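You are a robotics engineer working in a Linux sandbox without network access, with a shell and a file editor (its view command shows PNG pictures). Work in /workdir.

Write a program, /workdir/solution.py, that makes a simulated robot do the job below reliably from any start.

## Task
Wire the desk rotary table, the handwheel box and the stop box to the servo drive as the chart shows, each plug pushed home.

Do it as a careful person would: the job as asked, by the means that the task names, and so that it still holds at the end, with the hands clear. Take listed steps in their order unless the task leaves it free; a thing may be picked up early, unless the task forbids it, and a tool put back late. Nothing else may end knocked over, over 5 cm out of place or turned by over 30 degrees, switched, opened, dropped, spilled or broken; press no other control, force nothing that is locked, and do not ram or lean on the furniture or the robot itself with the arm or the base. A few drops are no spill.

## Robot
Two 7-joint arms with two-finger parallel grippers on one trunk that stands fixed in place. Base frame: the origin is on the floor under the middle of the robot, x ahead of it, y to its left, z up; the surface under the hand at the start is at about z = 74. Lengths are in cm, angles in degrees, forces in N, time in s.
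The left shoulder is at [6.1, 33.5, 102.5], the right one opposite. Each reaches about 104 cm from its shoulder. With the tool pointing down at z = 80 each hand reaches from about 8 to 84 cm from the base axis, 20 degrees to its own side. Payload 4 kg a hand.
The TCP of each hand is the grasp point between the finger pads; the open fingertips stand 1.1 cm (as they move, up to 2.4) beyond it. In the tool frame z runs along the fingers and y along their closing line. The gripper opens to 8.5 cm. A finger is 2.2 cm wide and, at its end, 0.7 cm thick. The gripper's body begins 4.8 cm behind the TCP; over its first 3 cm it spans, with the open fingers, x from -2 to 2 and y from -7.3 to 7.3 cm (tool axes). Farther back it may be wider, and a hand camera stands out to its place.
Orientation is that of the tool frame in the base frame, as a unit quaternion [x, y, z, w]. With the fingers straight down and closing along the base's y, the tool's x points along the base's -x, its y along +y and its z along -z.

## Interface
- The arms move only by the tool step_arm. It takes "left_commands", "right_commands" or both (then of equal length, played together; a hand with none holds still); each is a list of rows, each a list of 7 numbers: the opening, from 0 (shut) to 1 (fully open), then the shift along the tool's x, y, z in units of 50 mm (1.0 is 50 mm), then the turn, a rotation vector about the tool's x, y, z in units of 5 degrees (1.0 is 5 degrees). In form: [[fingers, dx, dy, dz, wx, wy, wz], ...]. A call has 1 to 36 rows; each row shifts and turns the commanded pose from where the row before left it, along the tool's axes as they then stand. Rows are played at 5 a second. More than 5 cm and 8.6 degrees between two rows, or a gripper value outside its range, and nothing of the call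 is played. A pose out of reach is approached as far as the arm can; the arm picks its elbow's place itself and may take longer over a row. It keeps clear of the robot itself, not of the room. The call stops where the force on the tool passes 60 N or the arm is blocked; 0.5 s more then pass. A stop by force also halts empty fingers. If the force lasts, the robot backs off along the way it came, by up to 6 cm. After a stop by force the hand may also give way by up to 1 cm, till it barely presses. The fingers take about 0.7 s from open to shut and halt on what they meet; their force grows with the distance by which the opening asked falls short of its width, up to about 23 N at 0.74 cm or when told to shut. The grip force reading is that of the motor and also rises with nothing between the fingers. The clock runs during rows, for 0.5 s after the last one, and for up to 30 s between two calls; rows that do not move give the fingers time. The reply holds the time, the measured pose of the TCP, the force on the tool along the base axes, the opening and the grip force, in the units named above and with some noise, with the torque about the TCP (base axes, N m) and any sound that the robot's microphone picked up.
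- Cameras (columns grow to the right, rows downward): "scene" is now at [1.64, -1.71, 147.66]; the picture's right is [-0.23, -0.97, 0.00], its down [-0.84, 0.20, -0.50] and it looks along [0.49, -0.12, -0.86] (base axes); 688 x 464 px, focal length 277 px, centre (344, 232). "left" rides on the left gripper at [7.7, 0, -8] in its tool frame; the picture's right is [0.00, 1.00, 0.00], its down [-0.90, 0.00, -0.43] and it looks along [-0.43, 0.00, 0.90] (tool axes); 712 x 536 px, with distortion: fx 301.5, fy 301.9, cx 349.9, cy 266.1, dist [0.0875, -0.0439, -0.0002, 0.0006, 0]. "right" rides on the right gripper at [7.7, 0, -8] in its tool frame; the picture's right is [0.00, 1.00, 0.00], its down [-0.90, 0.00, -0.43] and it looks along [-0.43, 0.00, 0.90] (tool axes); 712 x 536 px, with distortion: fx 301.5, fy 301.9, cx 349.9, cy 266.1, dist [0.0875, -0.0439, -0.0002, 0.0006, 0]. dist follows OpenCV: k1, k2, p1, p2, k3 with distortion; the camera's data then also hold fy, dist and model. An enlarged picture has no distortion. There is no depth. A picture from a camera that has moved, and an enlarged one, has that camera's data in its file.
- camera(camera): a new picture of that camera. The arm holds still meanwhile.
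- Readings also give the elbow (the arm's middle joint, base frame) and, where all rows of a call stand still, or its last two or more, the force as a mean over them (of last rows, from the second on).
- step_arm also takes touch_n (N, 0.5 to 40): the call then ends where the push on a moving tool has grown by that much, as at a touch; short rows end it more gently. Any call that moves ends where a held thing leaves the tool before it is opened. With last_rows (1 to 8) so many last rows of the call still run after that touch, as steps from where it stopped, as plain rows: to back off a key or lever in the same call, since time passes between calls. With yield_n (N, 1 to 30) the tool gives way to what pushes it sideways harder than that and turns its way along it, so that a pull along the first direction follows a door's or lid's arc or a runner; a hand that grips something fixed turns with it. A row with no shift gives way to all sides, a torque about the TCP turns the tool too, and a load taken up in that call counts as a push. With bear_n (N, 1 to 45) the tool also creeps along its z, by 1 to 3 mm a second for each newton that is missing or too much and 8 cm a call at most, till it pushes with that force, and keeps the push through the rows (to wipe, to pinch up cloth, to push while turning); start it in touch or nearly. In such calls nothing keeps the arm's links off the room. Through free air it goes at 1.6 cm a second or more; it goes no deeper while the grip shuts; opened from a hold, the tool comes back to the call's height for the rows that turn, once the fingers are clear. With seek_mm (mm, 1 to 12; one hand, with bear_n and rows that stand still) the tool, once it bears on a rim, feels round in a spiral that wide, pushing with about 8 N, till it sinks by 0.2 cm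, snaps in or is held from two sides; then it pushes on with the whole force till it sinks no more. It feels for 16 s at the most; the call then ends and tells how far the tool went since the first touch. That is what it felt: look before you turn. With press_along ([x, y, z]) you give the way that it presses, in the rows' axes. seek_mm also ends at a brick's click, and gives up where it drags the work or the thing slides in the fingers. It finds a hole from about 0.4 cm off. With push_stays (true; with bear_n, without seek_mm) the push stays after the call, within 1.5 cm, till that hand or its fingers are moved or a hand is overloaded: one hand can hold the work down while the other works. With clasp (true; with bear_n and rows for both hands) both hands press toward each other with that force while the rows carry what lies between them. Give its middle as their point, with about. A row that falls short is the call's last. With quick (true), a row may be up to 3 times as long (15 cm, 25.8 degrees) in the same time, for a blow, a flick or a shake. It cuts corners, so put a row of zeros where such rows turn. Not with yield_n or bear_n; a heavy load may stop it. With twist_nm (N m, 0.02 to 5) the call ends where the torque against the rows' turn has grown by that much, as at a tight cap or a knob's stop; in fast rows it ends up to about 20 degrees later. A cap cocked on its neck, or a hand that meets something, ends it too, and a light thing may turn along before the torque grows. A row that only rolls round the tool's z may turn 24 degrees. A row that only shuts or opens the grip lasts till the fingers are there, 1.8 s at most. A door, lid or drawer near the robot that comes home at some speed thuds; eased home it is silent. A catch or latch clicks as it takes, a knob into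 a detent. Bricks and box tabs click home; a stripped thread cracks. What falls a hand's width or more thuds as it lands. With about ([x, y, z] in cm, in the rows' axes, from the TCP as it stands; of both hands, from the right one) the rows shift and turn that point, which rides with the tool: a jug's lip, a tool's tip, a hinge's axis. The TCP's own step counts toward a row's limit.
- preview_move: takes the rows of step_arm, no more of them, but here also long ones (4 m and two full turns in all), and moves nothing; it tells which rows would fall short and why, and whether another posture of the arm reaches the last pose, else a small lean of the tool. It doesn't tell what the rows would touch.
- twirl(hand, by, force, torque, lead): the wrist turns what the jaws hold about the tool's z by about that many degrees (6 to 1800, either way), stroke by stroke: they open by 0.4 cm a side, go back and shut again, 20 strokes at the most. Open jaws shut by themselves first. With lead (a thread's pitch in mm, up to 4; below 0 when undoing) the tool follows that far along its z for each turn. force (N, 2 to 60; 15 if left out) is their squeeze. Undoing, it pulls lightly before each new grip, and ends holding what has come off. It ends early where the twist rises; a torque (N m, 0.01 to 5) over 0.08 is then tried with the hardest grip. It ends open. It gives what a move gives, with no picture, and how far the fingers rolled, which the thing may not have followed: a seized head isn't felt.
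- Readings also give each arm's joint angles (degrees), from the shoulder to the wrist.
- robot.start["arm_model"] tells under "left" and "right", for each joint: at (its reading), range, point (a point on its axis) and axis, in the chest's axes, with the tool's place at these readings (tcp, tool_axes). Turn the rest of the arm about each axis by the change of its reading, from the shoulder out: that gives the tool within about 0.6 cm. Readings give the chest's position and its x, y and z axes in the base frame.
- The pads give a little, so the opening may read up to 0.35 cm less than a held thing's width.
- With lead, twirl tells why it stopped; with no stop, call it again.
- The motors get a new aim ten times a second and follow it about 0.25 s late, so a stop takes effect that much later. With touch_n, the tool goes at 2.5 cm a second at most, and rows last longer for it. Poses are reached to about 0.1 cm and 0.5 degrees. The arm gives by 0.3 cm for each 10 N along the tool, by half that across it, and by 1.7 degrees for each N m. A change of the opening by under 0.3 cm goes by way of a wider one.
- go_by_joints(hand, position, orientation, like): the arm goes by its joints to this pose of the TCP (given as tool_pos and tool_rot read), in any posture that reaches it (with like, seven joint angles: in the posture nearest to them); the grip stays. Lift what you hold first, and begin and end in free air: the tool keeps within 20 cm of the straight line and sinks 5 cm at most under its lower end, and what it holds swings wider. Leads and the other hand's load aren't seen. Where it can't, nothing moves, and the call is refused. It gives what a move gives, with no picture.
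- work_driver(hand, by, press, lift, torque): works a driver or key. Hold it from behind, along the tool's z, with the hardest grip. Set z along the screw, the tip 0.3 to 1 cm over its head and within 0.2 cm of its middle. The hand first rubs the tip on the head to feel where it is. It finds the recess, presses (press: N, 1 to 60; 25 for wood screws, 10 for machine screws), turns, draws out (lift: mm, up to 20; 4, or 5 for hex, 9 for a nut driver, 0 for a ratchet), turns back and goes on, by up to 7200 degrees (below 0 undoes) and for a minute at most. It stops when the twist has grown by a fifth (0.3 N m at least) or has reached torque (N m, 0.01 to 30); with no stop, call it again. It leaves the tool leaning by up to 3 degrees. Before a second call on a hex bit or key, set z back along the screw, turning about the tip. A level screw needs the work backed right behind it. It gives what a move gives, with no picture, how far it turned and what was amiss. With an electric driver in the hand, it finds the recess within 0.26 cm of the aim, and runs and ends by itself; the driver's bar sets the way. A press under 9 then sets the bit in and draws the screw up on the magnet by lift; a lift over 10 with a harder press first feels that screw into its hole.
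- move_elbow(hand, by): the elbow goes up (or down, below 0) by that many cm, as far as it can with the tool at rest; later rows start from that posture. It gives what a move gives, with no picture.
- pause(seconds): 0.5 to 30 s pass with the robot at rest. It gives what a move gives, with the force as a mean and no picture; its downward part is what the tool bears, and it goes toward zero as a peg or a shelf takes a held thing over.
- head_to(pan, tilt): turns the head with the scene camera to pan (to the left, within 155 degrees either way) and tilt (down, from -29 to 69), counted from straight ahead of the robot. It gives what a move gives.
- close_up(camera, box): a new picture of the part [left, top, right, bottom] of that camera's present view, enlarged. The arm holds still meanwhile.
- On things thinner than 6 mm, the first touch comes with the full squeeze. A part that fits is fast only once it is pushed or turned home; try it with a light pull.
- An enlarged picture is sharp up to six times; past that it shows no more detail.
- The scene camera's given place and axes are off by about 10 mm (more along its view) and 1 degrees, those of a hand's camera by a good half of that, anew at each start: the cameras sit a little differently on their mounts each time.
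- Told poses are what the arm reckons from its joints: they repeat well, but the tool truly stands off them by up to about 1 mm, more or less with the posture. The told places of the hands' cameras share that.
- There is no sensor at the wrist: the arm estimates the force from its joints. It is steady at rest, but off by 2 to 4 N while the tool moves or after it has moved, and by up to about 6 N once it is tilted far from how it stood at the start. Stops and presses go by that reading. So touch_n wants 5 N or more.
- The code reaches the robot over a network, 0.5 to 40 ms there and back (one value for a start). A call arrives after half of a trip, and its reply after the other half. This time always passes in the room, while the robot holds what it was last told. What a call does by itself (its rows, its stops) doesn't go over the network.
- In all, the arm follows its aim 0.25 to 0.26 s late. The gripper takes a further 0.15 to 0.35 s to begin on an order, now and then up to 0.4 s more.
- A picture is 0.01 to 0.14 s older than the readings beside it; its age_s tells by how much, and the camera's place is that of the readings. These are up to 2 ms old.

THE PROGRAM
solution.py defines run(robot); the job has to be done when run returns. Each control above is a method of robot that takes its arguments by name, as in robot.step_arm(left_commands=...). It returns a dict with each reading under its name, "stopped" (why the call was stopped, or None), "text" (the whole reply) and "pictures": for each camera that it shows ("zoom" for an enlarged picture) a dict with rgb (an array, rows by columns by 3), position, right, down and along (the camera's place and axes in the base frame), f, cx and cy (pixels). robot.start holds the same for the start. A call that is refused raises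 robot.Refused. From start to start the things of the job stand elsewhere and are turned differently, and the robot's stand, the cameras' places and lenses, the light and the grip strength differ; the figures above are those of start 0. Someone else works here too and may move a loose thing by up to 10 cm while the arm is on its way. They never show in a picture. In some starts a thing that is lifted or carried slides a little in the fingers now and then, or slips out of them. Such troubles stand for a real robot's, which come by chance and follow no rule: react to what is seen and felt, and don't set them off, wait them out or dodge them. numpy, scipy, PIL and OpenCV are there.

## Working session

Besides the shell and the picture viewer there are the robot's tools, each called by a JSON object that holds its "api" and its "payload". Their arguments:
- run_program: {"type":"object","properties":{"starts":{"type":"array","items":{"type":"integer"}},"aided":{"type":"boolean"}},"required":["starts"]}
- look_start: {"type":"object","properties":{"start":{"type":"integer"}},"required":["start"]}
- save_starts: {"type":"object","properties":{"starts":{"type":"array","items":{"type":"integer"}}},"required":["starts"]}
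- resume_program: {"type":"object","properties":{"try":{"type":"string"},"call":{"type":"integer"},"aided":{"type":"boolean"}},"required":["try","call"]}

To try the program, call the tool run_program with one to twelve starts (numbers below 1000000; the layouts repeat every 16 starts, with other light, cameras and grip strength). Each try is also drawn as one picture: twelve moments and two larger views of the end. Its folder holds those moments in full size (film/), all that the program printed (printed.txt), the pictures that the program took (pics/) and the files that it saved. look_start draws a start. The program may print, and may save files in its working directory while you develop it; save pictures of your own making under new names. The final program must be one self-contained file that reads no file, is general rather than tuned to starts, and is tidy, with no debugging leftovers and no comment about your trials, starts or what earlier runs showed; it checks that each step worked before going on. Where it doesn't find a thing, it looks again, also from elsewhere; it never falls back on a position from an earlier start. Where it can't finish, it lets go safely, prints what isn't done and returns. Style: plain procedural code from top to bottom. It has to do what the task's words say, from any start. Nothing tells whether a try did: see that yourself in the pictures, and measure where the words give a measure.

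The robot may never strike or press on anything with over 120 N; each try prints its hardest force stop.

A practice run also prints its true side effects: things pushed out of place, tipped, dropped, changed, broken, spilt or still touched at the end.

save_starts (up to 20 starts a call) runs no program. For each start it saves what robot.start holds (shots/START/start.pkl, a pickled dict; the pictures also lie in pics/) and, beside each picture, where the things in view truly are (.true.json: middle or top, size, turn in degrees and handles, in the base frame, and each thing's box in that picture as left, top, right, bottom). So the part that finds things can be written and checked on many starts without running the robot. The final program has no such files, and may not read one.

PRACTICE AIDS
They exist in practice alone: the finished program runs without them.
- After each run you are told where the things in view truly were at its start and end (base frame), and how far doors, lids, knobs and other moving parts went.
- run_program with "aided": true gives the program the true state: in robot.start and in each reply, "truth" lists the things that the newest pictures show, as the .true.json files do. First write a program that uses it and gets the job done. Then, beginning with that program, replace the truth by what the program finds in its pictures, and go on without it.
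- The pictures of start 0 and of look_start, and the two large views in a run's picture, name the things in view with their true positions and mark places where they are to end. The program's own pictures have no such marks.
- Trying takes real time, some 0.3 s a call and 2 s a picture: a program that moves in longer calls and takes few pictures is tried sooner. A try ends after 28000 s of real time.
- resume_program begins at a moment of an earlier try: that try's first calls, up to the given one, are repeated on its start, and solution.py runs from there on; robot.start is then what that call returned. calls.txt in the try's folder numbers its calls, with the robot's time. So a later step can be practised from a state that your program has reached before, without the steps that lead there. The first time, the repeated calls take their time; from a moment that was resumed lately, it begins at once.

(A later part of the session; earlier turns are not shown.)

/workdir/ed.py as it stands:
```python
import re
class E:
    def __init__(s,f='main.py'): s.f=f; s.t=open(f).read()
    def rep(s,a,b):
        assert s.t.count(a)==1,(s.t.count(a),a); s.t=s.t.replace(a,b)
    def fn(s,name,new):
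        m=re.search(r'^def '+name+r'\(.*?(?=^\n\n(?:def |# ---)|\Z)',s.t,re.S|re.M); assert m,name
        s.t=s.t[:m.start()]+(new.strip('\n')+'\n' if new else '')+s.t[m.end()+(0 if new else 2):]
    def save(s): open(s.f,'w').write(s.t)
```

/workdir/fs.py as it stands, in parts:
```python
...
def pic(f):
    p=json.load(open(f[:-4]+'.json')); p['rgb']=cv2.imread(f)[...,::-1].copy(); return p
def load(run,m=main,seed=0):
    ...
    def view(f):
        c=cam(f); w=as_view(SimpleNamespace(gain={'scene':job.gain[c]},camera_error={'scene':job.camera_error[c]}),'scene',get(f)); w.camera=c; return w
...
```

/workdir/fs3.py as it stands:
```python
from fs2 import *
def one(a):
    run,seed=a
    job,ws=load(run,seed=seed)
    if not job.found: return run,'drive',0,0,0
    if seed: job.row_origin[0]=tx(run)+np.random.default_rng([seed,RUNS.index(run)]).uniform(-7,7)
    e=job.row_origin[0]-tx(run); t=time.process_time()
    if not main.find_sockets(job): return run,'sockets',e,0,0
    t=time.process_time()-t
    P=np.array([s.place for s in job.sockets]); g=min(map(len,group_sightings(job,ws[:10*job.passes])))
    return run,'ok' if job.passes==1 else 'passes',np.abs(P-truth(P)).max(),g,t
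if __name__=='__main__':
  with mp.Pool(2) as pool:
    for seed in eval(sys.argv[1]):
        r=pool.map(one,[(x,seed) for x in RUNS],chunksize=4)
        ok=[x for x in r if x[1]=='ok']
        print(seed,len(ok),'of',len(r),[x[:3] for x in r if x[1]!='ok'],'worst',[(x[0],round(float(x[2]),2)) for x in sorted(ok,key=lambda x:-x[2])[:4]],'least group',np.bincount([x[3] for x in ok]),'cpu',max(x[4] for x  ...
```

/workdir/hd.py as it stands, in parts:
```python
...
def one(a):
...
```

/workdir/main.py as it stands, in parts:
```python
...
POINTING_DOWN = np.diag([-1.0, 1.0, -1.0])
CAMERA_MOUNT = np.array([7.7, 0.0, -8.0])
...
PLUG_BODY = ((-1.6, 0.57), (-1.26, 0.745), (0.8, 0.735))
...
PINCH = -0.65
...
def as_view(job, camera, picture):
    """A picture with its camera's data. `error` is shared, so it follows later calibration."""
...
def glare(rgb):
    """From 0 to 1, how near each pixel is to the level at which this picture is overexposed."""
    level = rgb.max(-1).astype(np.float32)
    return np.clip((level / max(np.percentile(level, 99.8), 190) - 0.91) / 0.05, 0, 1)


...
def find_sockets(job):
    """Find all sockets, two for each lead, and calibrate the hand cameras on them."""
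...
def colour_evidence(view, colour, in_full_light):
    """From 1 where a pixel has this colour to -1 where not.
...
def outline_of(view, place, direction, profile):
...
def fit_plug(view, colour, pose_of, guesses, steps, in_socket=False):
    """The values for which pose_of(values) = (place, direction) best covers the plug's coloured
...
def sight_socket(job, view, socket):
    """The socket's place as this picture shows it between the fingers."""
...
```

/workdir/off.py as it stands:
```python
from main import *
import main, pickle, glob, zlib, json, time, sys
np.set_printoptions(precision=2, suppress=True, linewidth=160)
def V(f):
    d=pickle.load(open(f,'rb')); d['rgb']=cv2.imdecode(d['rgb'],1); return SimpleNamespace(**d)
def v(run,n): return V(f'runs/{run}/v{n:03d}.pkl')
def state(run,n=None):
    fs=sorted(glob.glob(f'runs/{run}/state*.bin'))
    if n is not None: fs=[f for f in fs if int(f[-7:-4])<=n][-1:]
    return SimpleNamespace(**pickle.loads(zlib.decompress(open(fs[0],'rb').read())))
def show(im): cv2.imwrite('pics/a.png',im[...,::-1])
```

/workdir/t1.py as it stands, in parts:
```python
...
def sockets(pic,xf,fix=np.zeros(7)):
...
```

{"api": "resume_program", "payload": {"try": "060_start760010", "call": 281, "aided": true}}

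```text
start 760010: the program ran to its end; ended at 461 s after 2 calls; force stops 0; side effects: stop lead b is still touched; picture: runs/063_start760010/film.png
truly, at the start (base frame, cm): orange lead middle [45.7, 3.7, 74.3]; orange plug middle [46.6, 25.8, 74.8], turned 85.0 degrees; orange plug middle [44.8, -18.5, 74.7], turned -3.0 degrees; green lead middle [47.8, 22.6, 74.3]; green plug middle [54.5, 43.8, 74.7], turned -19.0 degrees; green plug middle [41.2, 1.3, 74.7], turned -19.0 degrees; blue lead middle [35.7, 13.9, 74.3]; blue plug middle [33.5, 35.9, 74.7], turned 6.0 degrees; blue plug middle [38.2, -8.2, 74.7], turned 6.0 degrees; yellow lead middle [31.4, -3.6, 74.3]; yellow plug middle [32.3, 18.5, 74.7], turned -3.0 degrees; yellow plug middle [30.7, -25.8, 74.7], turned -3.0 degrees; wiring chart middle [75.2, 19.2, 91.4], turned -83.0 degrees
truly, at the end (base frame, cm): orange lead middle [42.1, 23.5, 76.5]; orange plug middle [52.7, 35.1, 78.2], turned -144.0 degrees; orange plug middle [52.7, 12.0, 78.2], turned 70.0 degrees; green lead middle [41.1, 23.4, 76.0]; green plug middle [52.7, 28.9, 78.2], turned -92.0 degrees; green plug middle [52.7, 18.0, 78.2], turned 149.0 degrees; blue lead middle [41.0, -5.1, 76.1]; blue plug middle [52.7, 0.0, 78.2], turned -148.0 degrees; blue plug middle [52.7, -10.5, 78.2], turned -166.0 degrees; yellow lead middle [42.8, -7.3, 77.0]; yellow plug middle [52.7, 6.0, 78.2], turned -108.0 degrees; yellow plug middle [52.6, -20.7, 78.4], turned -175.0 degrees; magnet rotor middle [36.5, 70.0, 76.1], turned -90.0 degrees; motor cover middle [54.0, 66.5, 75.0], turned -70.0 degrees; new disc middle [44.5, -56.0, 76.2], turned -90.0 degrees; disc carrier middle [44.5, -56.0, 75.1],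 turned -90.0 degrees
{'clock': 461.2, 'stopped': "stopped in row 8 (right hand): the force on the tool changed by as much as was asked; the commanded pose now lies on the row's line, as far along as the tool got", 'heard': 'snap', 'right_tool_pos': [52.37, -20.71, 80.12], 'right_tool_rot': [-0.008, 0.998, -0.002, -0.058], 'right_force': [-1.1, -0.2, -3.0], 'right_grip_width': 1.44}
[{'name': 'yellow plug', 'centre': [52.7, 6.0, 78.2], 'size': [1.4, 1.4, 5.0], 'yaw': -108.0, 'tilt': 90, 'foot_top_z': [77.4, 78.9]}, {'name': 'yellow plug', 'centre': [52.6, -20.7, 78.4], 'size': [1.4, 1.4, 5.0], 'yaw': -175.0, 'tilt': 85, 'foot_top_z': [77.4, 79.4]}, {'name': 'yellow plug', 'centre': [52.7, 6.0, 78.2], 'size': [1.4, 1.4, 5.0], 'yaw': -108.0, 'tilt': 90, 'foot_top_z': [77.4, 78.9]}, {'name': 'yellow plug', 'centre': [52.6, -20.7, 78.4], 'size': [1.4, 1.4, 5.0], 'yaw': -175.0, 'tilt': 85, 'foot_top_z': [77.4, 79.4]}]
```

```bash
cd /workdir && cp main_v13.py solution.py; cat fs3.out
```

```text
(no output)
```

```bash
cd /workdir && sed -n '/^def colour_evidence/,/^# ---------------------------------------------------------------- choosing/p' main.py; sed -n 40,80p hd.py; cat runs/060_start760010/pics/313_zoom.json; cat fs3.out
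```

```text
def colour_evidence(view, colour, in_full_light):
    """From 1 where a pixel has this colour to -1 where not.

    Glare bleaches a plug in full light; in the fingers' shade only its metal shines.
    """
    rgb = cv2.GaussianBlur(view.rgb.astype(np.float32), (0, 0), 1)
    red, green, blue = np.moveaxis(rgb, -1, 0)
    excess, limit = {"orange": (red - blue, 0.38), "yellow": (red - blue, 0.33),
                     "green": (green - red, 0.17), "blue": (blue - red, 0.16)}[colour]
    if in_full_light:
        excess *= 1 + glare(rgb)
    return np.clip((excess / (rgb.max(2) + 60) - limit) / 0.1, -1, 1)


def outline_of(view, place, direction, profile):
    across = np.cross(direction, UP)
    across /= np.linalg.norm(across)
    angles = np.linspace(0, 2 * np.pi, 32, endpoint=False)[:, None]
    circle = np.cos(angles) * across + np.sin(angles) * np.cross(direction, across)
    rings = np.concatenate([place + along * direction + radius * circle for along, radius in profile])
    return cv2.convexHull(project(view, rings).astype(np.float32))


def sum_inside(running_sum, outline):
    """The sum of a picture inside a polygon, from its running sums along the rows."""
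    corners = outline.reshape(-1, 2).astype(float)
    sides = np.roll(corners, -1, 0) - corners
    samples = corners + sides * np.linspace(0.025, 0.975, 20)[:, None, None]
    sums = ndimage.map_coordinates(running_sum, [samples[..., 1], samples[..., 0] - 0.5], order=1, mode="nearest")
    return sums.mean(0) @ sides[:, 1] * np.sign(cv2.contourArea(outline, True))


def fit_plug(view, colour, pose_of, guesses, steps, in_socket=False):
    """The values for which pose_of(values) = (place, direction) best covers the plug's coloured
    body in the picture, and the share of that outline which has the colour.

    In a socket, the plug's black boot tells it from a box of the same colour.
    """
    running_sum = np.cumsum(colour_evidence(view, colour, in_full_light=in_socket), 1, dtype=float)

    def cover(values):
        body, boot = (outline_of(view, *pose_of(values), profile) for profile in (PLUG_BODY, PLUG_BOOT))
        hidden_area, hidden = cv2.intersectConvexConvex(body, boot)
        total = sum_inside(running_sum, body) - (sum_inside(running_sum, hidden) if hidden_area > 1 else 0)
        coloured_boot = (sum_inside(running_sum, boot) + cv2.contourArea(boot)) / 2 if in_socket else 0
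        return total - coloured_boot, (1 + total / max(cv2.contourArea(body) - hidden_area, 1)) / 2

    values = np.array(max(guesses, key=lambda guess: cover(guess)[0]), float)
    for _ in range(2):
        simplex = np.vstack([values, values + np.diag(steps)])
        values = minimize(lambda trial: -cover(trial)[0], values, method="Nelder-Mead",
                          options={"initial_simplex": simplex, "xatol": 0.005, "fatol": 0.5, "maxfev": 400}).x
    return values, cover(values)[1]


def measure_hold(job, hand, view, hold):
    """How the plug lies in the fingers, or None if it is not there.

    One picture tells little about its depth in the fingers, so that is kept, and so is its dip
    unless it has clearly changed.
    """
    position, axes = tool_pose(job, hand)

    def pose_of(values):
        dip = np.radians(values[2] if len(values) > 2 else hold.dip)
        return position + axes @ [*values[:2], hold.place[2]], axes @ [-np.cos(dip), 0, np.sin(dip)]

    guesses = [[hold.place[0] + slip, 0, hold.dip + dip]
               for slip in (-0.8, -0.4, 0, 0.4, 0.8) for dip in (-30, -15, 0, 15)]
    values, share = fit_plug(view, hold.colour, pose_of, guesses, (0.2, 0.1, 5))
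    if share < 0.7 or abs(values[1]) > 0.5 or abs(values[0] - hold.place[0]) > 2.5:
        return None
    if abs(values[2] - hold.dip) < 3.5:
        values = np.append(fit_plug(view, hold.colour, pose_of, [values[:2]], (0.2, 0.1))[0], hold.dip)
    return SimpleNamespace(colour=hold.colour, place=np.append(values[:2], hold.place[2]), dip=values[2],
                           width=hold.width)


# ---------------------------------------------------------------- choosing a grip
    def pose_of(val):
        dip=np.radians(val[2]); return p+R@[*val[:2],h.place[2]],R@[-np.cos(dip),0,np.sin(dip)]
    gs=[[h.place[0]+s,0,h.dip+x] for s in (-.8,-.4,0,.4,.8) for x in (-30,-15,0,15)]
    f=main.fit_plug if name=='main' else eval('make('+name+')')
    val,share=f(w,h.colour,pose_of,gs,(0.2,0.1,5))
    return [*(val[:2]-d['true'][:2]),val[2]-h.dip,share]
if __name__=='__main__':
  with mp.Pool(2) as pool:
    for name in sys.argv[2:]:
      for seed in eval(sys.argv[1]):
        r=np.array(pool.map(one,[(i,seed,name) for i in range(len(data))]))
        bad=(np.abs(r[:,0])>0.35)|(np.abs(r[:,2])>8)|(r[:,3]<0.7)
        print(name,'seed',seed,'x',np.percentile(r[:,0],[0,50,100]),'y',np.percentile(r[:,1],[0,100]),'dip',np.percentile(r[:,2],[0,5,50,95,100]).round(0),'share',np.percentile(r[:,3],[0,5]),'bad',bad.sum(),' '.join(f"{data[i]['hold'].colour[0]}{i}:{r[i,2]:.0f}/{r[i,3]:.2f}" for i in np.flatnonzero(bad)[:6]),flush=True)
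{"position": [39.81, -20.62, 87.87], "right": [0.003, 1.0, -0.001], "down": [0.9017, -0.0023, 0.4324], "along": [0.4324, -0.0023, -0.9017], "f": 691.8, "cx": 419.2, "cy": -43.0, "age_s": 0.03}
```

View /workdir/runs/060_start760010/pics/313_zoom.png

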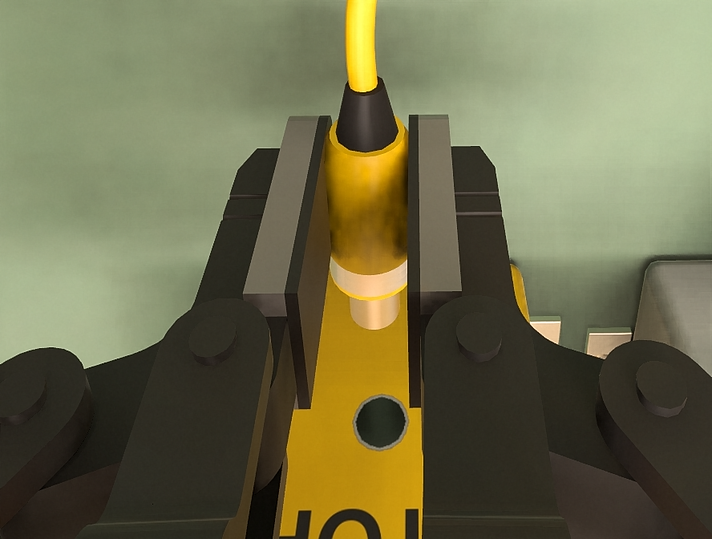

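```bash
cd /workdir && cat > fh.py <<'E'
from fs import *
run='060_start760010'
job,ws=load(run); print(main.find_sockets(job),job.camera_error,job.gain,[s.place for s in job.sockets][-1])
p=pic(f'runs/{run}/pics/313_zoom.png')
w=as_view(SimpleNamespace(gain={'scene':job.gain['right']},camera_error={'scene':job.camera_error['right']}),'scene',p); w.camera='right'
R=POINTING_DOWN; pos=w.origin-R@CAMERA_MOUNT; print(pos, sight_socket(job,w,job.sockets[-1]))
ims=[]
ev=colour_evidence(w,'yellow',False)
for z in (1.6,1.7,1.8):
    def pose_of(val):
        dip=np.radians(val[2] if len(val)>2 else 0); return pos+R@[*val[:2],z],R@[-np.cos(dip),0,np.sin(dip)]
    val,share=fit_plug(w,'yellow',pose_of,[[PINCH+s,0,x] for s in (-.8,-.4,0,.4,.8) for x in (-30,-15,0,15)],(.2,.1,5))
    v0,s0=fit_plug(w,'yellow',pose_of,[val[:2]],(.2,.1)); print(z,val,share,v0,s0)
    if z==1.7:
      for im in (w.rgb.copy(),np.repeat((127+127*ev).astype(np.uint8)[...,None],3,2)):
        im=cv2.resize(im,None,fx=3,fy=3)
        for q,c in((val,(255,0,0)),(v0,(0,0,255))): cv2.polylines(im,[np.rint(3*outline_of(w,*pose_of(q),PLUG_BODY)+1).astype(np.int32)],True,c,1)
        ims.append(im[200:1050,900:1300])
cv2.imwrite('/tmp/h.png',np.hstack(ims)[...,::-1])
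E
python3 fh.py; cat fs3.out
```

```text
True {'scene': array([0., 0., 0., 0., 0., 0.]), 'left': array([ 0.49, -0.08,  0.15, -0.27,  0.26, -0.04]), 'right': array([ 0.78, -0.73,  0.4 ,  0.98,  0.32,  0.49])} {'left': 1.0, 'right': 1.0, 'scene': 1.0} [ 53.96 -20.72  78.18]
[ 47.51 -20.62  79.87] [ 53.96 -20.69  78.21]
1.6 [-0.7  -0.14 -5.53] 0.937462450655344 [-0.6  -0.13] 0.9534778569037488
1.7 [-0.78 -0.15 -5.35] 0.9488491884649028 [-0.69 -0.14] 0.9629087629686688
1.8 [-0.86 -0.15 -5.45] 0.9582406362405615 [-0.77 -0.14] 0.9709138627475165
```

View /tmp/h.png

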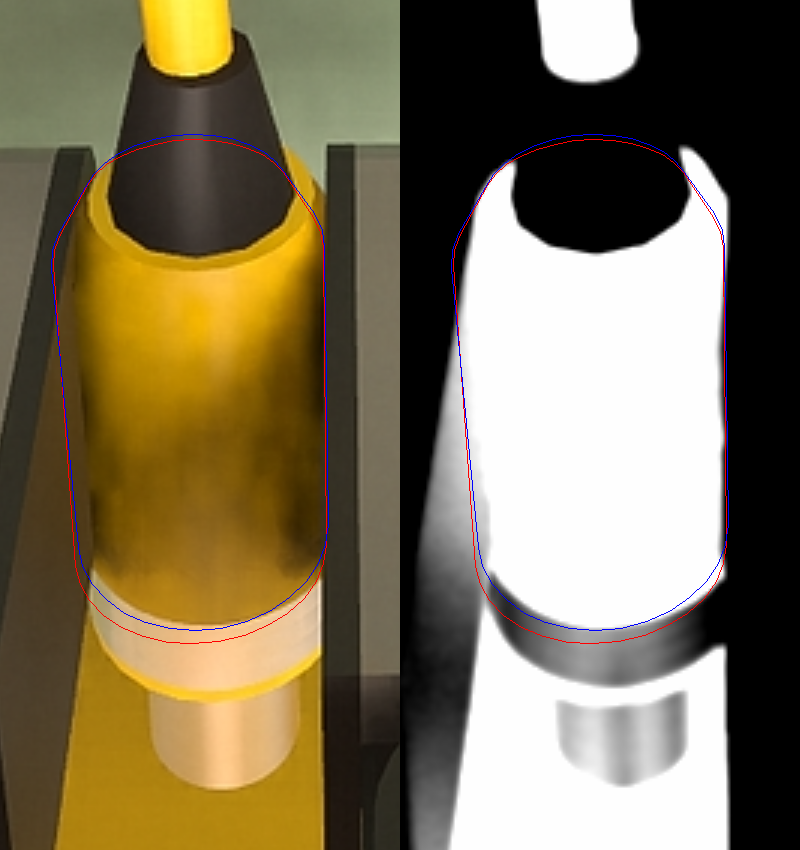

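```bash
cd /workdir && pgrep -fa fs3.py; for i in $(seq 55); do pgrep -f fs3.py >/dev/null || break; sleep 10; done; cat fs3.out
```

```text
0 142 of 142 [] worst [('059_start312003', 0.27), ('031_start457609', 0.26), ('019_start806403', 0.23), ('026_start384013', 0.23)] least group [ 0  0  1  3 52 86] cpu 12.87793658199999
```

```bash
cd /workdir && for i in $(seq 57); do pgrep -f fs3.py >/dev/null || break; sleep 10; done; cat fs3.out
```

```text
0 142 of 142 [] worst [('059_start312003', 0.27), ('031_start457609', 0.26), ('019_start806403', 0.23), ('026_start384013', 0.23)] least group [ 0  0  1  3 52 86] cpu 12.87793658199999
1 142 of 142 [] worst [('059_start312003', 0.27), ('031_start457609', 0.26), ('019_start806403', 0.23), ('026_start384013', 0.23)] least group [ 0  0  1  3 52 86] cpu 12.517130436999878
```

```bash
cd /workdir && cat > hd2.py <<'E'
from hd import *
import hd
def evid(k):
    def colour_evidence(view, colour, in_full_light):
        rgb = cv2.GaussianBlur(view.rgb.astype(np.float32), (0, 0), 1)
        red, green, blue = np.moveaxis(rgb, -1, 0)
        excess, limit = {"orange": (red - blue, 0.38), "yellow": (red - blue, 0.33),
                         "green": (green - red, 0.17), "blue": (blue - red, 0.16)}[colour]
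        s=excess / (rgb.max(2) + 60)
        return np.clip((s - max(limit,k*np.percentile(s,99.5))) / 0.1, -1, 1)
    return colour_evidence
def two(a):
    i,seed,k=a; main.colour_evidence=evid(k); return hd.one((i,seed,'main'))
if __name__=='__main__':
  with mp.Pool(2) as pool:
    for c in sys.argv[3:]:
      idx=[i for i,d in enumerate(data) if d['hold'].colour==c]
      for k in eval(sys.argv[2]):
        r=np.array(pool.map(two,[(i,seed,k) for i in idx for seed in eval(sys.argv[1])]))
        print(c,len(r),'k',k,'x',np.percentile(r[:,0],[0,50,100]),'y',np.percentile(r[:,1],[0,100]),r[:,1].std().round(3),'dip',np.percentile(r[:,2],[0,5,50,95,100]).round(1),'>3.5:',(np.abs(r[:,2])>3.5).sum(),'share',np.percentile(r[:,3],[0,5]),flush=True)
E
time timeout 570 python3 hd2.py "[0,1,2]" "[0,.5,.55,.6,.65]" yellow; cat fs3.out
```

```text
yellow 168 k 0 x [-0.12  0.03  0.14] y [-0.09  0.17] 0.049 dip [-3.7 -2.5 -0.3  0.6  1.7] >3.5: 1 share [0.91 0.93]
yellow 168 k 0.5 x [-0.11  0.04  0.15] y [-0.08  0.17] 0.048 dip [-3.4 -1.6 -0.1  0.8  1.7] >3.5: 0 share [0.91 0.93]
yellow 168 k 0.55 x [-0.1   0.04  0.15] y [-0.08  0.17] 0.047 dip [-3.  -1.   0.3  1.1  2.2] >3.5: 0 share [0.89 0.91]
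yellow 168 k 0.6 x [-0.09  0.05  0.16] y [-0.08  0.17] 0.047 dip [-2.5 -0.6  0.8  1.6  2.7] >3.5: 0 share [0.85 0.87]
yellow 168 k 0.65 x [-0.08  0.06  0.16] y [-0.08  0.17] 0.047 dip [-1.9 -0.2  1.2  2.1  3.1] >3.5: 0 share [0.8  0.82]
0 142 of 142 [] worst [('059_start312003', 0.27), ('031_start457609', 0.26), ('019_start806403', 0.23), ('026_start384013', 0.23)] least group [ 0  0  1  3 52 86] cpu 12.87793658199999
1 142 of 142 [] worst [('059_start312003', 0.27), ('031_start457609', 0.26), ('019_start806403', 0.23), ('026_start384013', 0.23)] least group [ 0  0  1  3 52 86] cpu 12.517130436999878
real	0m57.891s
user	1m49.765s
sys	0m2.063s
```

```bash
cd /workdir && timeout 500 python3 hd2.py "[0,1,2]" "[0,.5,.55]" orange green blue; for k in 0.5 0.55 0.6; do sed "s/^ims=\[\]/import hd2; main.colour_evidence=colour_evidence=hd2.evid($k); ims=[]/" fh.py > /tmp/fh.py; echo k $k; PYTHONPATH=. python3 /tmp/fh.py | tail -2 | head -1; done
```

```text
orange 162 k 0 x [-0.04  0.06  0.2 ] y [-0.11  0.14] 0.048 dip [-3.2 -1.4  0.3  1.3  1.9] >3.5: 0 share [0.85 0.88]
orange 162 k 0.5 x [-0.04  0.06  0.2 ] y [-0.11  0.14] 0.048 dip [-3.2 -1.4  0.3  1.3  1.9] >3.5: 0 share [0.85 0.88]
orange 162 k 0.55 x [-0.04  0.06  0.2 ] y [-0.11  0.14] 0.048 dip [-3.  -1.4  0.4  1.3  1.9] >3.5: 0 share [0.85 0.88]
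green 192 k 0 x [-0.19  0.07  0.24] y [-0.11  0.13] 0.053 dip [-7.1 -1.2  1.1  2.1  3.5] >3.5: 4 share [0.8  0.86]
green 192 k 0.5 x [-0.19  0.08  0.24] y [-0.11  0.12] 0.052 dip [-6.7 -0.   1.9  2.8  3.9] >3.5: 5 share [0.72 0.76]
green 192 k 0.55 x [-0.19  0.09  0.24] y [-0.12  0.11] 0.052 dip [-6.6  0.3  2.2  3.1  4.1] >3.5: 8 share [0.64 0.69]
blue 168 k 0 x [-0.04  0.08  0.21] y [-0.1   0.17] 0.057 dip [-1.7 -0.7  1.1  2.3  3.5] >3.5: 1 share [0.84 0.9 ]
blue 168 k 0.5 x [-0.02  0.09  0.23] y [-0.11  0.16] 0.057 dip [-0.9  0.3  2.   3.2  3.9] >3.5: 4 share [0.78 0.81]
blue 168 k 0.55 x [-0.02  0.09  0.23] y [-0.11  0.16] 0.057 dip [-0.7  0.6  2.2  3.5  4.1] >3.5: 10 share [0.72 0.76]
k 0.5
k 0.55
k 0.6Traceback (most recent call last):
  File "/tmp/fh.py", line 1, in <module>
    from fs import *
  File "/workdir/fs.py", line 1, in <module>
    from hd import *
  File "/workdir/hd.py", line 2, in <module>
    from off import *
  File "/workdir/off.py", line 1, in <module>
    from main import *
  File "/workdir/main.py", line 16, in <module>
    import cv2
ModuleNotFoundError: No module named 'cv2'
Traceback (most recent call last):
  File "/tmp/fh.py", line 1, in <module>
    from fs import *
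  File "/workdir/fs.py", line 1, in <module>
    from hd import *
  File "/workdir/hd.py", line 2, in <module>
    from off import *
  File "/workdir/off.py", line 1, in <module>
    from main import *
  File "/workdir/main.py", line 16, in <module>
    import cv2
ModuleNotFoundError: No module named 'cv2'
Traceback (most recent call last):
  File "/tmp/fh.py", line 1, in <module>
    from fs import *
  File "/workdir/fs.py", line 1, in <module>
    from hd import *
  File "/workdir/hd.py", line 2, in <module>
    from off import *
  File "/workdir/off.py", line 1, in <module>
    from main import *
  File "/workdir/main.py", line 16, in <module>
    import cv2
ModuleNotFoundError: No module named 'cv2'
```

```bash
cd /workdir && for k in 0.5 0.55 0.6; do sed "s/^ims=\[\]/import hd2; main.colour_evidence=colour_evidence=hd2.evid($k); ims=[]/" fh.py > fh_k.py; echo k $k; python3 fh_k.py | tail -2 | head -1; done
python3 - <<'E'
from ed import E
e=E()
e.rep('''    Glare bleaches a plug in full light; in the fingers' shade only its metal shines.
''','''    Glare bleaches a plug in full light. In the fingers' shade, the pads and the plug's metal mirror
    the yellow box, so there yellow has to be fairly pure.
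''')
e.rep('''    if in_full_light:
        excess *= 1 + glare(rgb)
    return np.clip((excess / (rgb.max(2) + 60) - limit) / 0.1, -1, 1)
''','''    purity = excess / (rgb.max(2) + 60)
    if in_full_light:
        purity *= 1 + glare(rgb)
    elif colour == "yellow":
        limit = max(limit, 0.55 * np.percentile(purity, 99.5))
    return np.clip((purity - limit) / 0.1, -1, 1)
''')
e.save()
E
python3 fh.py | tail -3; timeout 400 python3 hd.py "[0,3,4]" main
```

```text
k 0.5
1.7 [-0.73 -0.13 -2.6 ] 0.9390723348612315 [-0.68 -0.12] 0.947144320799993
k 0.55
1.7 [-0.68 -0.09 -1.15] 0.9268904969571714 [-0.66 -0.1 ] 0.9306752343702103
k 0.6
1.7 [-0.66 -0.08 -0.64] 0.910678354009409 [-0.65 -0.08] 0.9127958661355908
1.6 [-0.56 -0.08 -0.28] 0.9177872974712336 [-0.55 -0.08] 0.9189033909201563
1.7 [-0.68 -0.09 -1.15] 0.9268904969571714 [-0.66 -0.1 ] 0.9306752343702103
1.8 [-0.79 -0.11 -2.09] 0.9356928649627665 [-0.77 -0.12] 0.9418851301605373
main seed 0 x [-0.19  0.06  0.23] y [-0.11  0.17] dip [-7. -1.  1.  2.  3.] share [0.85 0.89] bad 0 
main seed 3 x [-0.19  0.06  0.24] y [-0.11  0.17] dip [-7. -1.  1.  2.  4.] share [0.81 0.87] bad 0 
main seed 4 x [-0.19  0.06  0.22] y [-0.11  0.17] dip [-7. -1.  1.  2.  3.] share [0.78 0.88] bad 0 
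```

```bash
cd /workdir && cp main.py main_v14.py && cp main.py solution.py && awk 'length>120' main.py | wc -l && python3 - <<'E'
import glob
used={int(d.split('start')[1]) for d in glob.glob('runs/*_start*')}|{int(d.split('/')[1]) for d in glob.glob('shots/*') if d.split('/')[1].isdigit()}
new=[120000,184001,256002,320003,384004,448005,512006,576007,640008,704009,768010,832011,896012,960013,48014,112015]
print([n%16 for n in new],[n for n in new if n in used])
E
```

```text
0
[0, 1, 2, 3, 4, 5, 6, 7, 8, 9, 10, 11, 12, 13, 14, 15] []
```

{"api": "run_program", "payload": {"starts": [888012,760010,120000,184001,256002,320003,384004,448005,512006]}}

```text
start 888012: the program ran to its end; ended at 436 s after 265 calls; force stops 0; side effects: none; picture: runs/064_start888012/film.png
truly, at the start (base frame, cm): orange lead middle [49.7, -6.5, 74.3]; orange plug middle [50.0, 15.7, 74.7], turned -1.0 degrees; orange plug middle [49.8, -28.7, 74.7], turned -1.0 degrees; green lead middle [45.7, 3.4, 74.3]; green plug middle [46.1, 25.6, 74.7], turned -1.0 degrees; green plug middle [45.6, -18.8, 74.7], turned -1.0 degrees; blue lead middle [39.4, -23.1, 74.3]; blue plug middle [38.5, -1.0, 74.7], turned 2.0 degrees; blue plug middle [40.7, -45.3, 74.7], turned 2.0 degrees; yellow lead middle [31.7, -4.0, 74.3]; yellow plug middle [33.4, 18.1, 74.7], turned -5.0 degrees; yellow plug middle [30.2, -26.1, 74.7], turned -5.0 degrees; wiring chart middle [79.7, -14.7, 91.4], turned -93.0 degrees; new disc middle [44.5, -76.0, 76.2], turned -90.0 degrees
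truly, at the end (base frame, cm): orange lead middle [42.4, 3.2, 75.8]; orange plug middle [52.7, 15.1, 78.2], turned -92.0 degrees; orange plug middle [52.7, -8.0, 78.2], turned -86.0 degrees; green lead middle [41.0, 3.4, 76.2]; green plug middle [52.7, 8.9, 78.2], turned -26.0 degrees; green plug middle [52.7, -2.0, 78.2], turned 11.0 degrees; blue lead middle [41.1, -25.1, 76.0]; blue plug middle [52.7, -20.0, 78.2], turned 96.0 degrees; blue plug middle [52.7, -30.5, 78.2], turned -8.0 degrees; yellow lead middle [42.8, -27.3, 76.7]; yellow plug middle [52.7, -14.0, 78.2], turned 114.0 degrees; yellow plug middle [52.7, -40.7, 78.2], turned 56.0 degrees; magnet rotor middle [36.5, 50.0, 76.1], turned -90.0 degrees; motor stator middle [47.5, 71.0, 77.6], turned -90.0 degrees; new disc middle [44.5, -76.0, 76.2], turned -90.0 degrees; disc carrier middle [44.5, -76.0, 75.1], turned -90.0 degrees
All plugs are home.

start 760010: the program ran to its end; ended at 464 s after 292 calls; force stops 0; side effects: none; picture: runs/064_start760010/film.png
truly, at the start (base frame, cm): orange lead middle [45.7, 3.7, 74.3]; orange plug middle [46.6, 25.8, 74.8], turned 85.0 degrees; orange plug middle [44.8, -18.5, 74.7], turned -3.0 degrees; green lead middle [47.8, 22.6, 74.3]; green plug middle [54.5, 43.8, 74.7], turned -19.0 degrees; green plug middle [41.2, 1.3, 74.7], turned -19.0 degrees; blue lead middle [35.7, 13.9, 74.3]; blue plug middle [33.5, 35.9, 74.7], turned 6.0 degrees; blue plug middle [38.2, -8.2, 74.7], turned 6.0 degrees; yellow lead middle [31.4, -3.6, 74.3]; yellow plug middle [32.3, 18.5, 74.7], turned -3.0 degrees; yellow plug middle [30.7, -25.8, 74.7], turned -3.0 degrees; wiring chart middle [75.2, 19.2, 91.4], turned -83.0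 degrees
truly, at the end (base frame, cm): orange lead middle [42.1, 23.5, 76.6]; orange plug middle [52.7, 35.1, 78.2], turned -58.0 degrees; orange plug middle [52.7, 12.0, 78.2], turned -159.0 degrees; green lead middle [41.1, 23.4, 76.0]; green plug middle [52.7, 28.9, 78.2], turned -90.0 degrees; green plug middle [52.7, 18.0, 78.2], turned 84.0 degrees; blue lead middle [41.0, -5.1, 76.1]; blue plug middle [52.7, 0.0, 78.2], turned 79.0 degrees; blue plug middle [52.7, -10.5, 78.2], turned 69.0 degrees; yellow lead middle [42.8, -7.3, 76.8]; yellow plug middle [52.7, 6.0, 78.2], turned -81.0 degrees; yellow plug middle [52.7, -20.7, 78.2], turned -167.0 degrees; cracked disc middle [34.5, -64.0, 74.8], turned -90.0 degrees; magnet rotor middle [36.5, 70.0, 76.1], turned -90.0 degrees; new disc middle [44.5, -56.0, 76.2], turned -90.0 degrees; disc carrier middle [44.5, -56.0, 75.1], turned -90.0 degrees
All plugs are home.

start 120000: the program ran to its end; ended at 511 s after 311 calls; force stops 0; side effects: none; picture: runs/064_start120000/film.png
truly, at the start (base frame, cm): orange lead middle [43.0, -11.6, 74.3]; orange plug middle [46.2, 10.4, 74.7], turned -9.0 degrees; orange plug middle [41.6, -33.7, 74.7], turned 1.0 degrees; green lead middle [40.3, -1.5, 74.3]; green plug middle [45.2, 20.2, 74.7], turned -13.0 degrees; green plug middle [35.7, -23.2, 74.7], turned -13.0 degrees; blue lead middle [39.1, -18.7, 74.3]; blue plug middle [39.8, 3.5, 74.7], turned 77.0 degrees; blue plug middle [38.9, -40.9, 74.7], turned 2.0 degrees; yellow lead middle [27.9, -21.8, 74.3]; yellow plug middle [29.9, 0.4, 74.7], turned -5.0 degrees; yellow plug middle [26.1, -43.9, 74.7], turned -5.0 degrees; wiring chart middle [70.5, -7.4, 91.4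], turned -80.0 degrees
truly, at the end (base frame, cm): orange lead middle [37.1, 3.5, 76.5]; orange plug middle [47.7, 15.1, 78.2], turned -126.0 degrees; orange plug middle [47.7, -8.0, 78.2], turned -8.0 degrees; green lead middle [36.0, 3.3, 76.0]; green plug middle [47.7, 8.9, 78.2], turned 147.0 degrees; green plug middle [47.7, -2.0, 78.2], turned 32.0 degrees; blue lead middle [36.0, -25.2, 76.1]; blue plug middle [47.7, -20.0, 78.2], turned 158.0 degrees; blue plug middle [47.7, -30.5, 78.2], turned -78.0 degrees; yellow lead middle [38.0, -27.4, 76.0]; yellow plug middle [47.7, -14.0, 78.2], turned 114.0 degrees; yellow plug middle [47.7, -40.7, 78.2], turned -6.0 degrees; magnet rotor middle [31.5, 50.0, 76.1], turned -90.0 degrees; motor stator middle [42.5, 71.0, 77.6], turned -90.0 degrees; new disc middle [39.5, -76.0, 76.2], turned -90.0 degrees; disc carrier middle [39.5, -76.0, 75.1], turned -90.0 degrees
All plugs are home.

start 184001: the program ran to its end; ended at 448 s after 279 calls; force stops 0; side effects: none; picture: runs/064_start184001/film.png
truly, at the start (base frame, cm): orange lead middle [60.0, 14.1, 74.3]; orange plug middle [61.8, 36.2, 74.7], turned -5.0 degrees; orange plug middle [58.6, -8.1, 74.7], turned -5.0 degrees; green lead middle [53.0, 14.3, 74.3]; green plug middle [53.5, 36.5, 74.7], turned -2.0 degrees; green plug middle [53.7, -7.9, 74.7], turned 4.0 degrees; blue lead middle [49.3, -11.0, 74.3]; blue plug middle [46.3, 11.0, 74.7], turned 8.0 degrees; blue plug middle [52.6, -32.9, 74.7], turned 8.0 degrees; yellow lead middle [50.2, 1.7, 74.3]; yellow plug middle [48.4, 23.8, 74.7], turned 3.0 degrees; yellow plug middle [52.5, -20.5, 74.7], turned 5.0 degrees
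truly, at the end (base frame, cm): orange lead middle [52.1, 18.4, 76.5]; orange plug middle [62.7, 30.1, 78.1], turned 174.0 degrees; orange plug middle [62.7, 7.0, 78.2], turned -80.0 degrees; green lead middle [51.0, 18.3, 76.1]; green plug middle [62.7, 23.9, 78.2], turned -125.0 degrees; green plug middle [62.7, 13.0, 78.2], turned 91.0 degrees; blue lead middle [51.0, -10.1, 76.1]; blue plug middle [62.7, -5.0, 78.2], turned 100.0 degrees; blue plug middle [62.7, -15.5, 78.1], turned 0.0 degrees; yellow lead middle [53.0, -12.3, 76.0]; yellow plug middle [62.7, 1.0, 78.2], turned 149.0 degrees; yellow plug middle [62.7, -25.7, 78.1], turned 4.0 degrees; magnet rotor middle [46.5, 65.0, 76.1], turned -90.0 degrees; cracked disc middle [44.5, -69.0, 74.8], turned -90.0 degrees; new disc middle [54.5, -61.0, 76.2], turned -90.0 degrees; disc carrier middle [54.5, -61.0, 75.1], turned -90.0 degrees
All plugs are home.

start 256002: the program ran to its end; ended at 417 s after 263 calls; force stops 0; side effects: none; picture: runs/064_start256002/film.png
truly, at the start (base frame, cm): orange lead middle [48.3, -10.9, 74.4]; orange plug middle [46.8, 11.2, 74.8], turned 96.0 degrees; orange plug middle [49.0, -33.1, 74.7], turned 2.0 degrees; green lead middle [47.2, 0.4, 74.3]; green plug middle [49.2, 22.5, 74.7], turned -5.0 degrees; green plug middle [45.4, -21.7, 74.7], turned -6.0 degrees; blue lead middle [37.4, -12.4, 74.3]; blue plug middle [38.2, 9.7, 74.7], turned -2.0 degrees; blue plug middle [37.0, -34.6, 74.7], turned -2.0 degrees; yellow lead middle [30.0, -16.2, 74.3]; yellow plug middle [29.1, 6.0, 74.7], turned 2.0 degrees; yellow plug middle [31.2, -38.4, 74.7], turned 2.0 degrees; wiring chart middle [73.6, 1.5, 91.4], turned -85.0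 degrees
truly, at the end (base frame, cm): orange lead middle [42.1, 8.5, 76.5]; orange plug middle [52.7, 20.1, 78.2], turned 131.0 degrees; orange plug middle [52.7, -3.0, 78.1], turned 7.0 degrees; green lead middle [41.1, 8.4, 76.0]; green plug middle [52.7, 13.9, 78.2], turned -99.0 degrees; green plug middle [52.7, 3.0, 78.2], turned 15.0 degrees; blue lead middle [41.1, -20.1, 76.0]; blue plug middle [52.7, -15.0, 78.2], turned 110.0 degrees; blue plug middle [52.7, -25.5, 78.2], turned -35.0 degrees; yellow lead middle [42.8, -22.3, 76.7]; yellow plug middle [52.7, -9.0, 78.2], turned 172.0 degrees; yellow plug middle [52.7, -35.7, 78.2], turned -55.0 degrees; magnet rotor middle [36.5, 55.0, 76.1], turned -90.0 degrees; new disc middle [44.5, -71.0, 76.2], turned -90.0 degrees; disc carrier middle [44.5, -71.0, 75.1], turned -90.0 degrees; cracked disc middle [34.5, -79.0, 74.8], turned -90.0 degrees
All plugs are home.

start 320003: the program ran to its end; ended at 456 s after 285 calls; force stops 0; side effects: none; picture: runs/064_start320003/film.png
truly, at the start (base frame, cm): orange lead middle [44.7, -1.4, 74.6]; orange plug middle [47.5, 20.6, 74.7], turned 4.0 degrees; orange plug middle [41.5, -23.3, 74.7], turned -6.0 degrees; green lead middle [47.4, 6.5, 74.3]; green plug middle [50.5, 28.3, 74.7], turned -6.0 degrees; green plug middle [45.4, -15.5, 74.7], turned -4.0 degrees; blue lead middle [44.2, 5.6, 74.4]; blue plug middle [38.3, 27.0, 74.7], turned 15.0 degrees; blue plug middle [50.2, -15.7, 74.7], turned 14.0 degrees; yellow lead middle [29.9, -5.8, 74.3]; yellow plug middle [30.5, 16.4, 74.7], turned -2.0 degrees; yellow plug middle [29.5, -27.9, 74.7], turned -2.0 degrees; wiring chart middle [76.1, -4.1, 91.4], turned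 -88.0 degrees
truly, at the end (base frame, cm): orange lead middle [42.1, 18.5, 76.5]; orange plug middle [52.7, 30.1, 78.2], turned -145.0 degrees; orange plug middle [52.7, 7.0, 78.2], turned -22.0 degrees; green lead middle [41.0, 18.4, 76.0]; green plug middle [52.7, 23.9, 78.2], turned -153.0 degrees; green plug middle [52.7, 13.0, 78.2], turned 21.0 degrees; blue lead middle [41.1, -10.1, 76.0]; blue plug middle [52.7, -5.0, 78.2], turned 169.0 degrees; blue plug middle [52.7, -15.5, 78.2], turned -48.0 degrees; yellow lead middle [42.8, -12.3, 76.7]; yellow plug middle [52.7, 1.0, 78.2], turned -158.0 degrees; yellow plug middle [52.7, -25.7, 78.2], turned -26.0 degrees; magnet rotor middle [36.5, 65.0, 76.1], turned -90.0 degrees; cracked disc middle [34.5, -69.0, 74.8], turned -90.0 degrees; new disc middle [44.5, -61.0, 76.2], turned -90.0 degrees; disc carrier middle [44.5, -61.0, 75.1], turned -90.0 degrees
All plugs are home.

start 384004: the program ran to its end; ended at 452 s after 285 calls; force stops 0; side effects: none; picture: runs/064_start384004/film.png
truly, at the start (base frame, cm): orange lead middle [52.8, -8.7, 74.3]; orange plug middle [54.1, 13.2, 74.7], turned 10.0 degrees; orange plug middle [49.1, -30.5, 74.7], turned -10.0 degrees; green lead middle [51.3, 8.3, 74.3]; green plug middle [54.3, 30.3, 74.7], turned -6.0 degrees; green plug middle [46.2, -13.2, 74.7], turned -21.0 degrees; blue lead middle [42.6, -3.4, 74.3]; blue plug middle [41.4, 18.8, 74.7], turned 3.0 degrees; blue plug middle [44.1, -25.5, 74.7], turned 3.0 degrees; yellow lead middle [33.4, -6.5, 74.3]; yellow plug middle [33.3, 15.7, 74.7], turned 0.0 degrees; yellow plug middle [33.7, -28.7, 74.7], turned 0.0 degrees; wiring chart middle [80.4, -13.9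, 91.4], turned -98.0 degrees
truly, at the end (base frame, cm): orange lead middle [47.1, 8.5, 76.5]; orange plug middle [57.7, 20.1, 78.2], turned 147.0 degrees; orange plug middle [57.7, -3.0, 78.2], turned -114.0 degrees; green lead middle [46.0, 8.3, 76.0]; green plug middle [57.7, 13.9, 78.2], turned 125.0 degrees; green plug middle [57.7, 3.0, 78.1], turned 13.0 degrees; blue lead middle [46.0, -20.2, 76.0]; blue plug middle [57.7, -15.0, 78.2], turned 107.0 degrees; blue plug middle [57.7, -25.5, 78.2], turned -60.0 degrees; yellow lead middle [47.8, -22.3, 76.7]; yellow plug middle [57.7, -9.0, 78.2], turned -154.0 degrees; yellow plug middle [57.7, -35.7, 78.2], turned -31.0 degrees; magnet rotor middle [41.5, 55.0, 76.1], turned -90.0 degrees; cracked disc middle [39.5, -79.0, 74.8], turned -90.0 degrees; new disc middle [49.5, -71.0, 76.2], turned -90.0 degrees; disc carrier middle [49.5, -71.0, 75.1], turned -90.0 degrees
All plugs are home.

start 448005: the program ran to its end; ended at 446 s after 276 calls; force stops 0; side effects: none; picture: runs/064_start448005/film.png
truly, at the start (base frame, cm): orange lead middle [60.9, 5.1, 74.3]; orange plug middle [60.6, 27.3, 74.7], turned 1.0 degrees; orange plug middle [61.4, -17.1, 74.7], turned 1.0 degrees; green lead middle [52.9, 6.9, 74.3]; green plug middle [49.9, 28.7, 74.7], turned 10.0 degrees; green plug middle [57.0, -14.9, 74.7], turned 11.0 degrees; blue lead middle [46.7, -16.2, 74.3]; blue plug middle [46.5, 6.0, 74.7], turned 1.0 degrees; blue plug middle [47.2, -38.4, 74.7], turned 1.0 degrees; yellow lead middle [50.4, -2.7, 74.3]; yellow plug middle [48.0, 19.2, 74.7], turned 0.0 degrees; yellow plug middle [55.4, -24.2, 74.7], turned 11.0 degrees
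truly, at the end (base frame, cm): orange lead middle [52.1, 8.3, 76.5]; orange plug middle [62.7, 20.1, 78.2], turned 127.0 degrees; orange plug middle [62.7, -3.0, 78.2], turned -88.0 degrees; green lead middle [51.1, 8.5, 76.0]; green plug middle [62.7, 13.9, 78.2], turned -83.0 degrees; green plug middle [62.7, 3.0, 78.2], turned -116.0 degrees; blue lead middle [51.0, -20.2, 76.1]; blue plug middle [62.7, -15.0, 78.2], turned 92.0 degrees; blue plug middle [62.7, -25.5, 78.2], turned 63.0 degrees; yellow lead middle [52.8, -22.3, 76.7]; yellow plug middle [62.7, -9.0, 78.2], turned 89.0 degrees; yellow plug middle [62.7, -35.7, 78.2], turned -20.0 degrees; magnet rotor middle [46.5, 55.0, 76.1], turned -90.0 degrees; cracked disc middle [44.5, -79.0, 74.8], turned -90.0 degrees; new disc middle [54.5, -71.0, 76.2], turned -90.0 degrees; disc carrier middle [54.5, -71.0, 75.1], turned -90.0 degrees
All plugs are home.

start 512006: the program ran to its end; ended at 408 s after 262 calls; force stops 0; side effects: none; picture: runs/064_start512006/film.png
truly, at the start (base frame, cm): orange lead middle [43.4, -15.7, 74.3]; orange plug middle [44.5, 6.5, 74.7], turned -3.0 degrees; orange plug middle [42.5, -37.9, 74.7], turned -3.0 degrees; green lead middle [36.3, -5.5, 74.3]; green plug middle [32.9, 16.4, 74.7], turned 9.0 degrees; green plug middle [39.9, -27.2, 74.7], turned 7.0 degrees; blue lead middle [33.7, -13.3, 74.4]; blue plug middle [35.7, 8.5, 74.7], turned 7.0 degrees; blue plug middle [35.1, -34.9, 74.7], turned 17.0 degrees; yellow lead middle [26.9, -24.4, 74.3]; yellow plug middle [29.7, -2.4, 74.7], turned -8.0 degrees; yellow plug middle [24.3, -46.4, 74.7], turned -8.0 degrees; wiring chart middle [74.2, -7.7, 91.4], turned -93.0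 degrees
truly, at the end (base frame, cm): orange lead middle [37.1, 3.5, 76.5]; orange plug middle [47.7, 15.1, 78.2], turned 101.0 degrees; orange plug middle [47.7, -8.0, 78.2], turned -28.0 degrees; green lead middle [36.0, 3.3, 76.0]; green plug middle [47.7, 8.9, 78.2], turned 151.0 degrees; green plug middle [47.7, -2.0, 78.1], turned 8.0 degrees; blue lead middle [36.1, -25.1, 76.0]; blue plug middle [47.7, -20.0, 78.2], turned 72.0 degrees; blue plug middle [47.7, -30.5, 78.2], turned -65.0 degrees; yellow lead middle [37.8, -27.3, 76.7]; yellow plug middle [47.7, -14.0, 78.1], turned -164.0 degrees; yellow plug middle [47.7, -40.7, 78.2], turned 27.0 degrees; magnet rotor middle [31.5, 50.0, 76.1], turned -90.0 degrees; motor stator middle [42.5, 71.0, 77.6], turned -90.0 degrees; new disc middle [39.5, -76.0, 76.2], turned -90.0 degrees; disc carrier middle [39.5, -76.0, 75.1], turned -90.0 degrees
All plugs are home.
```

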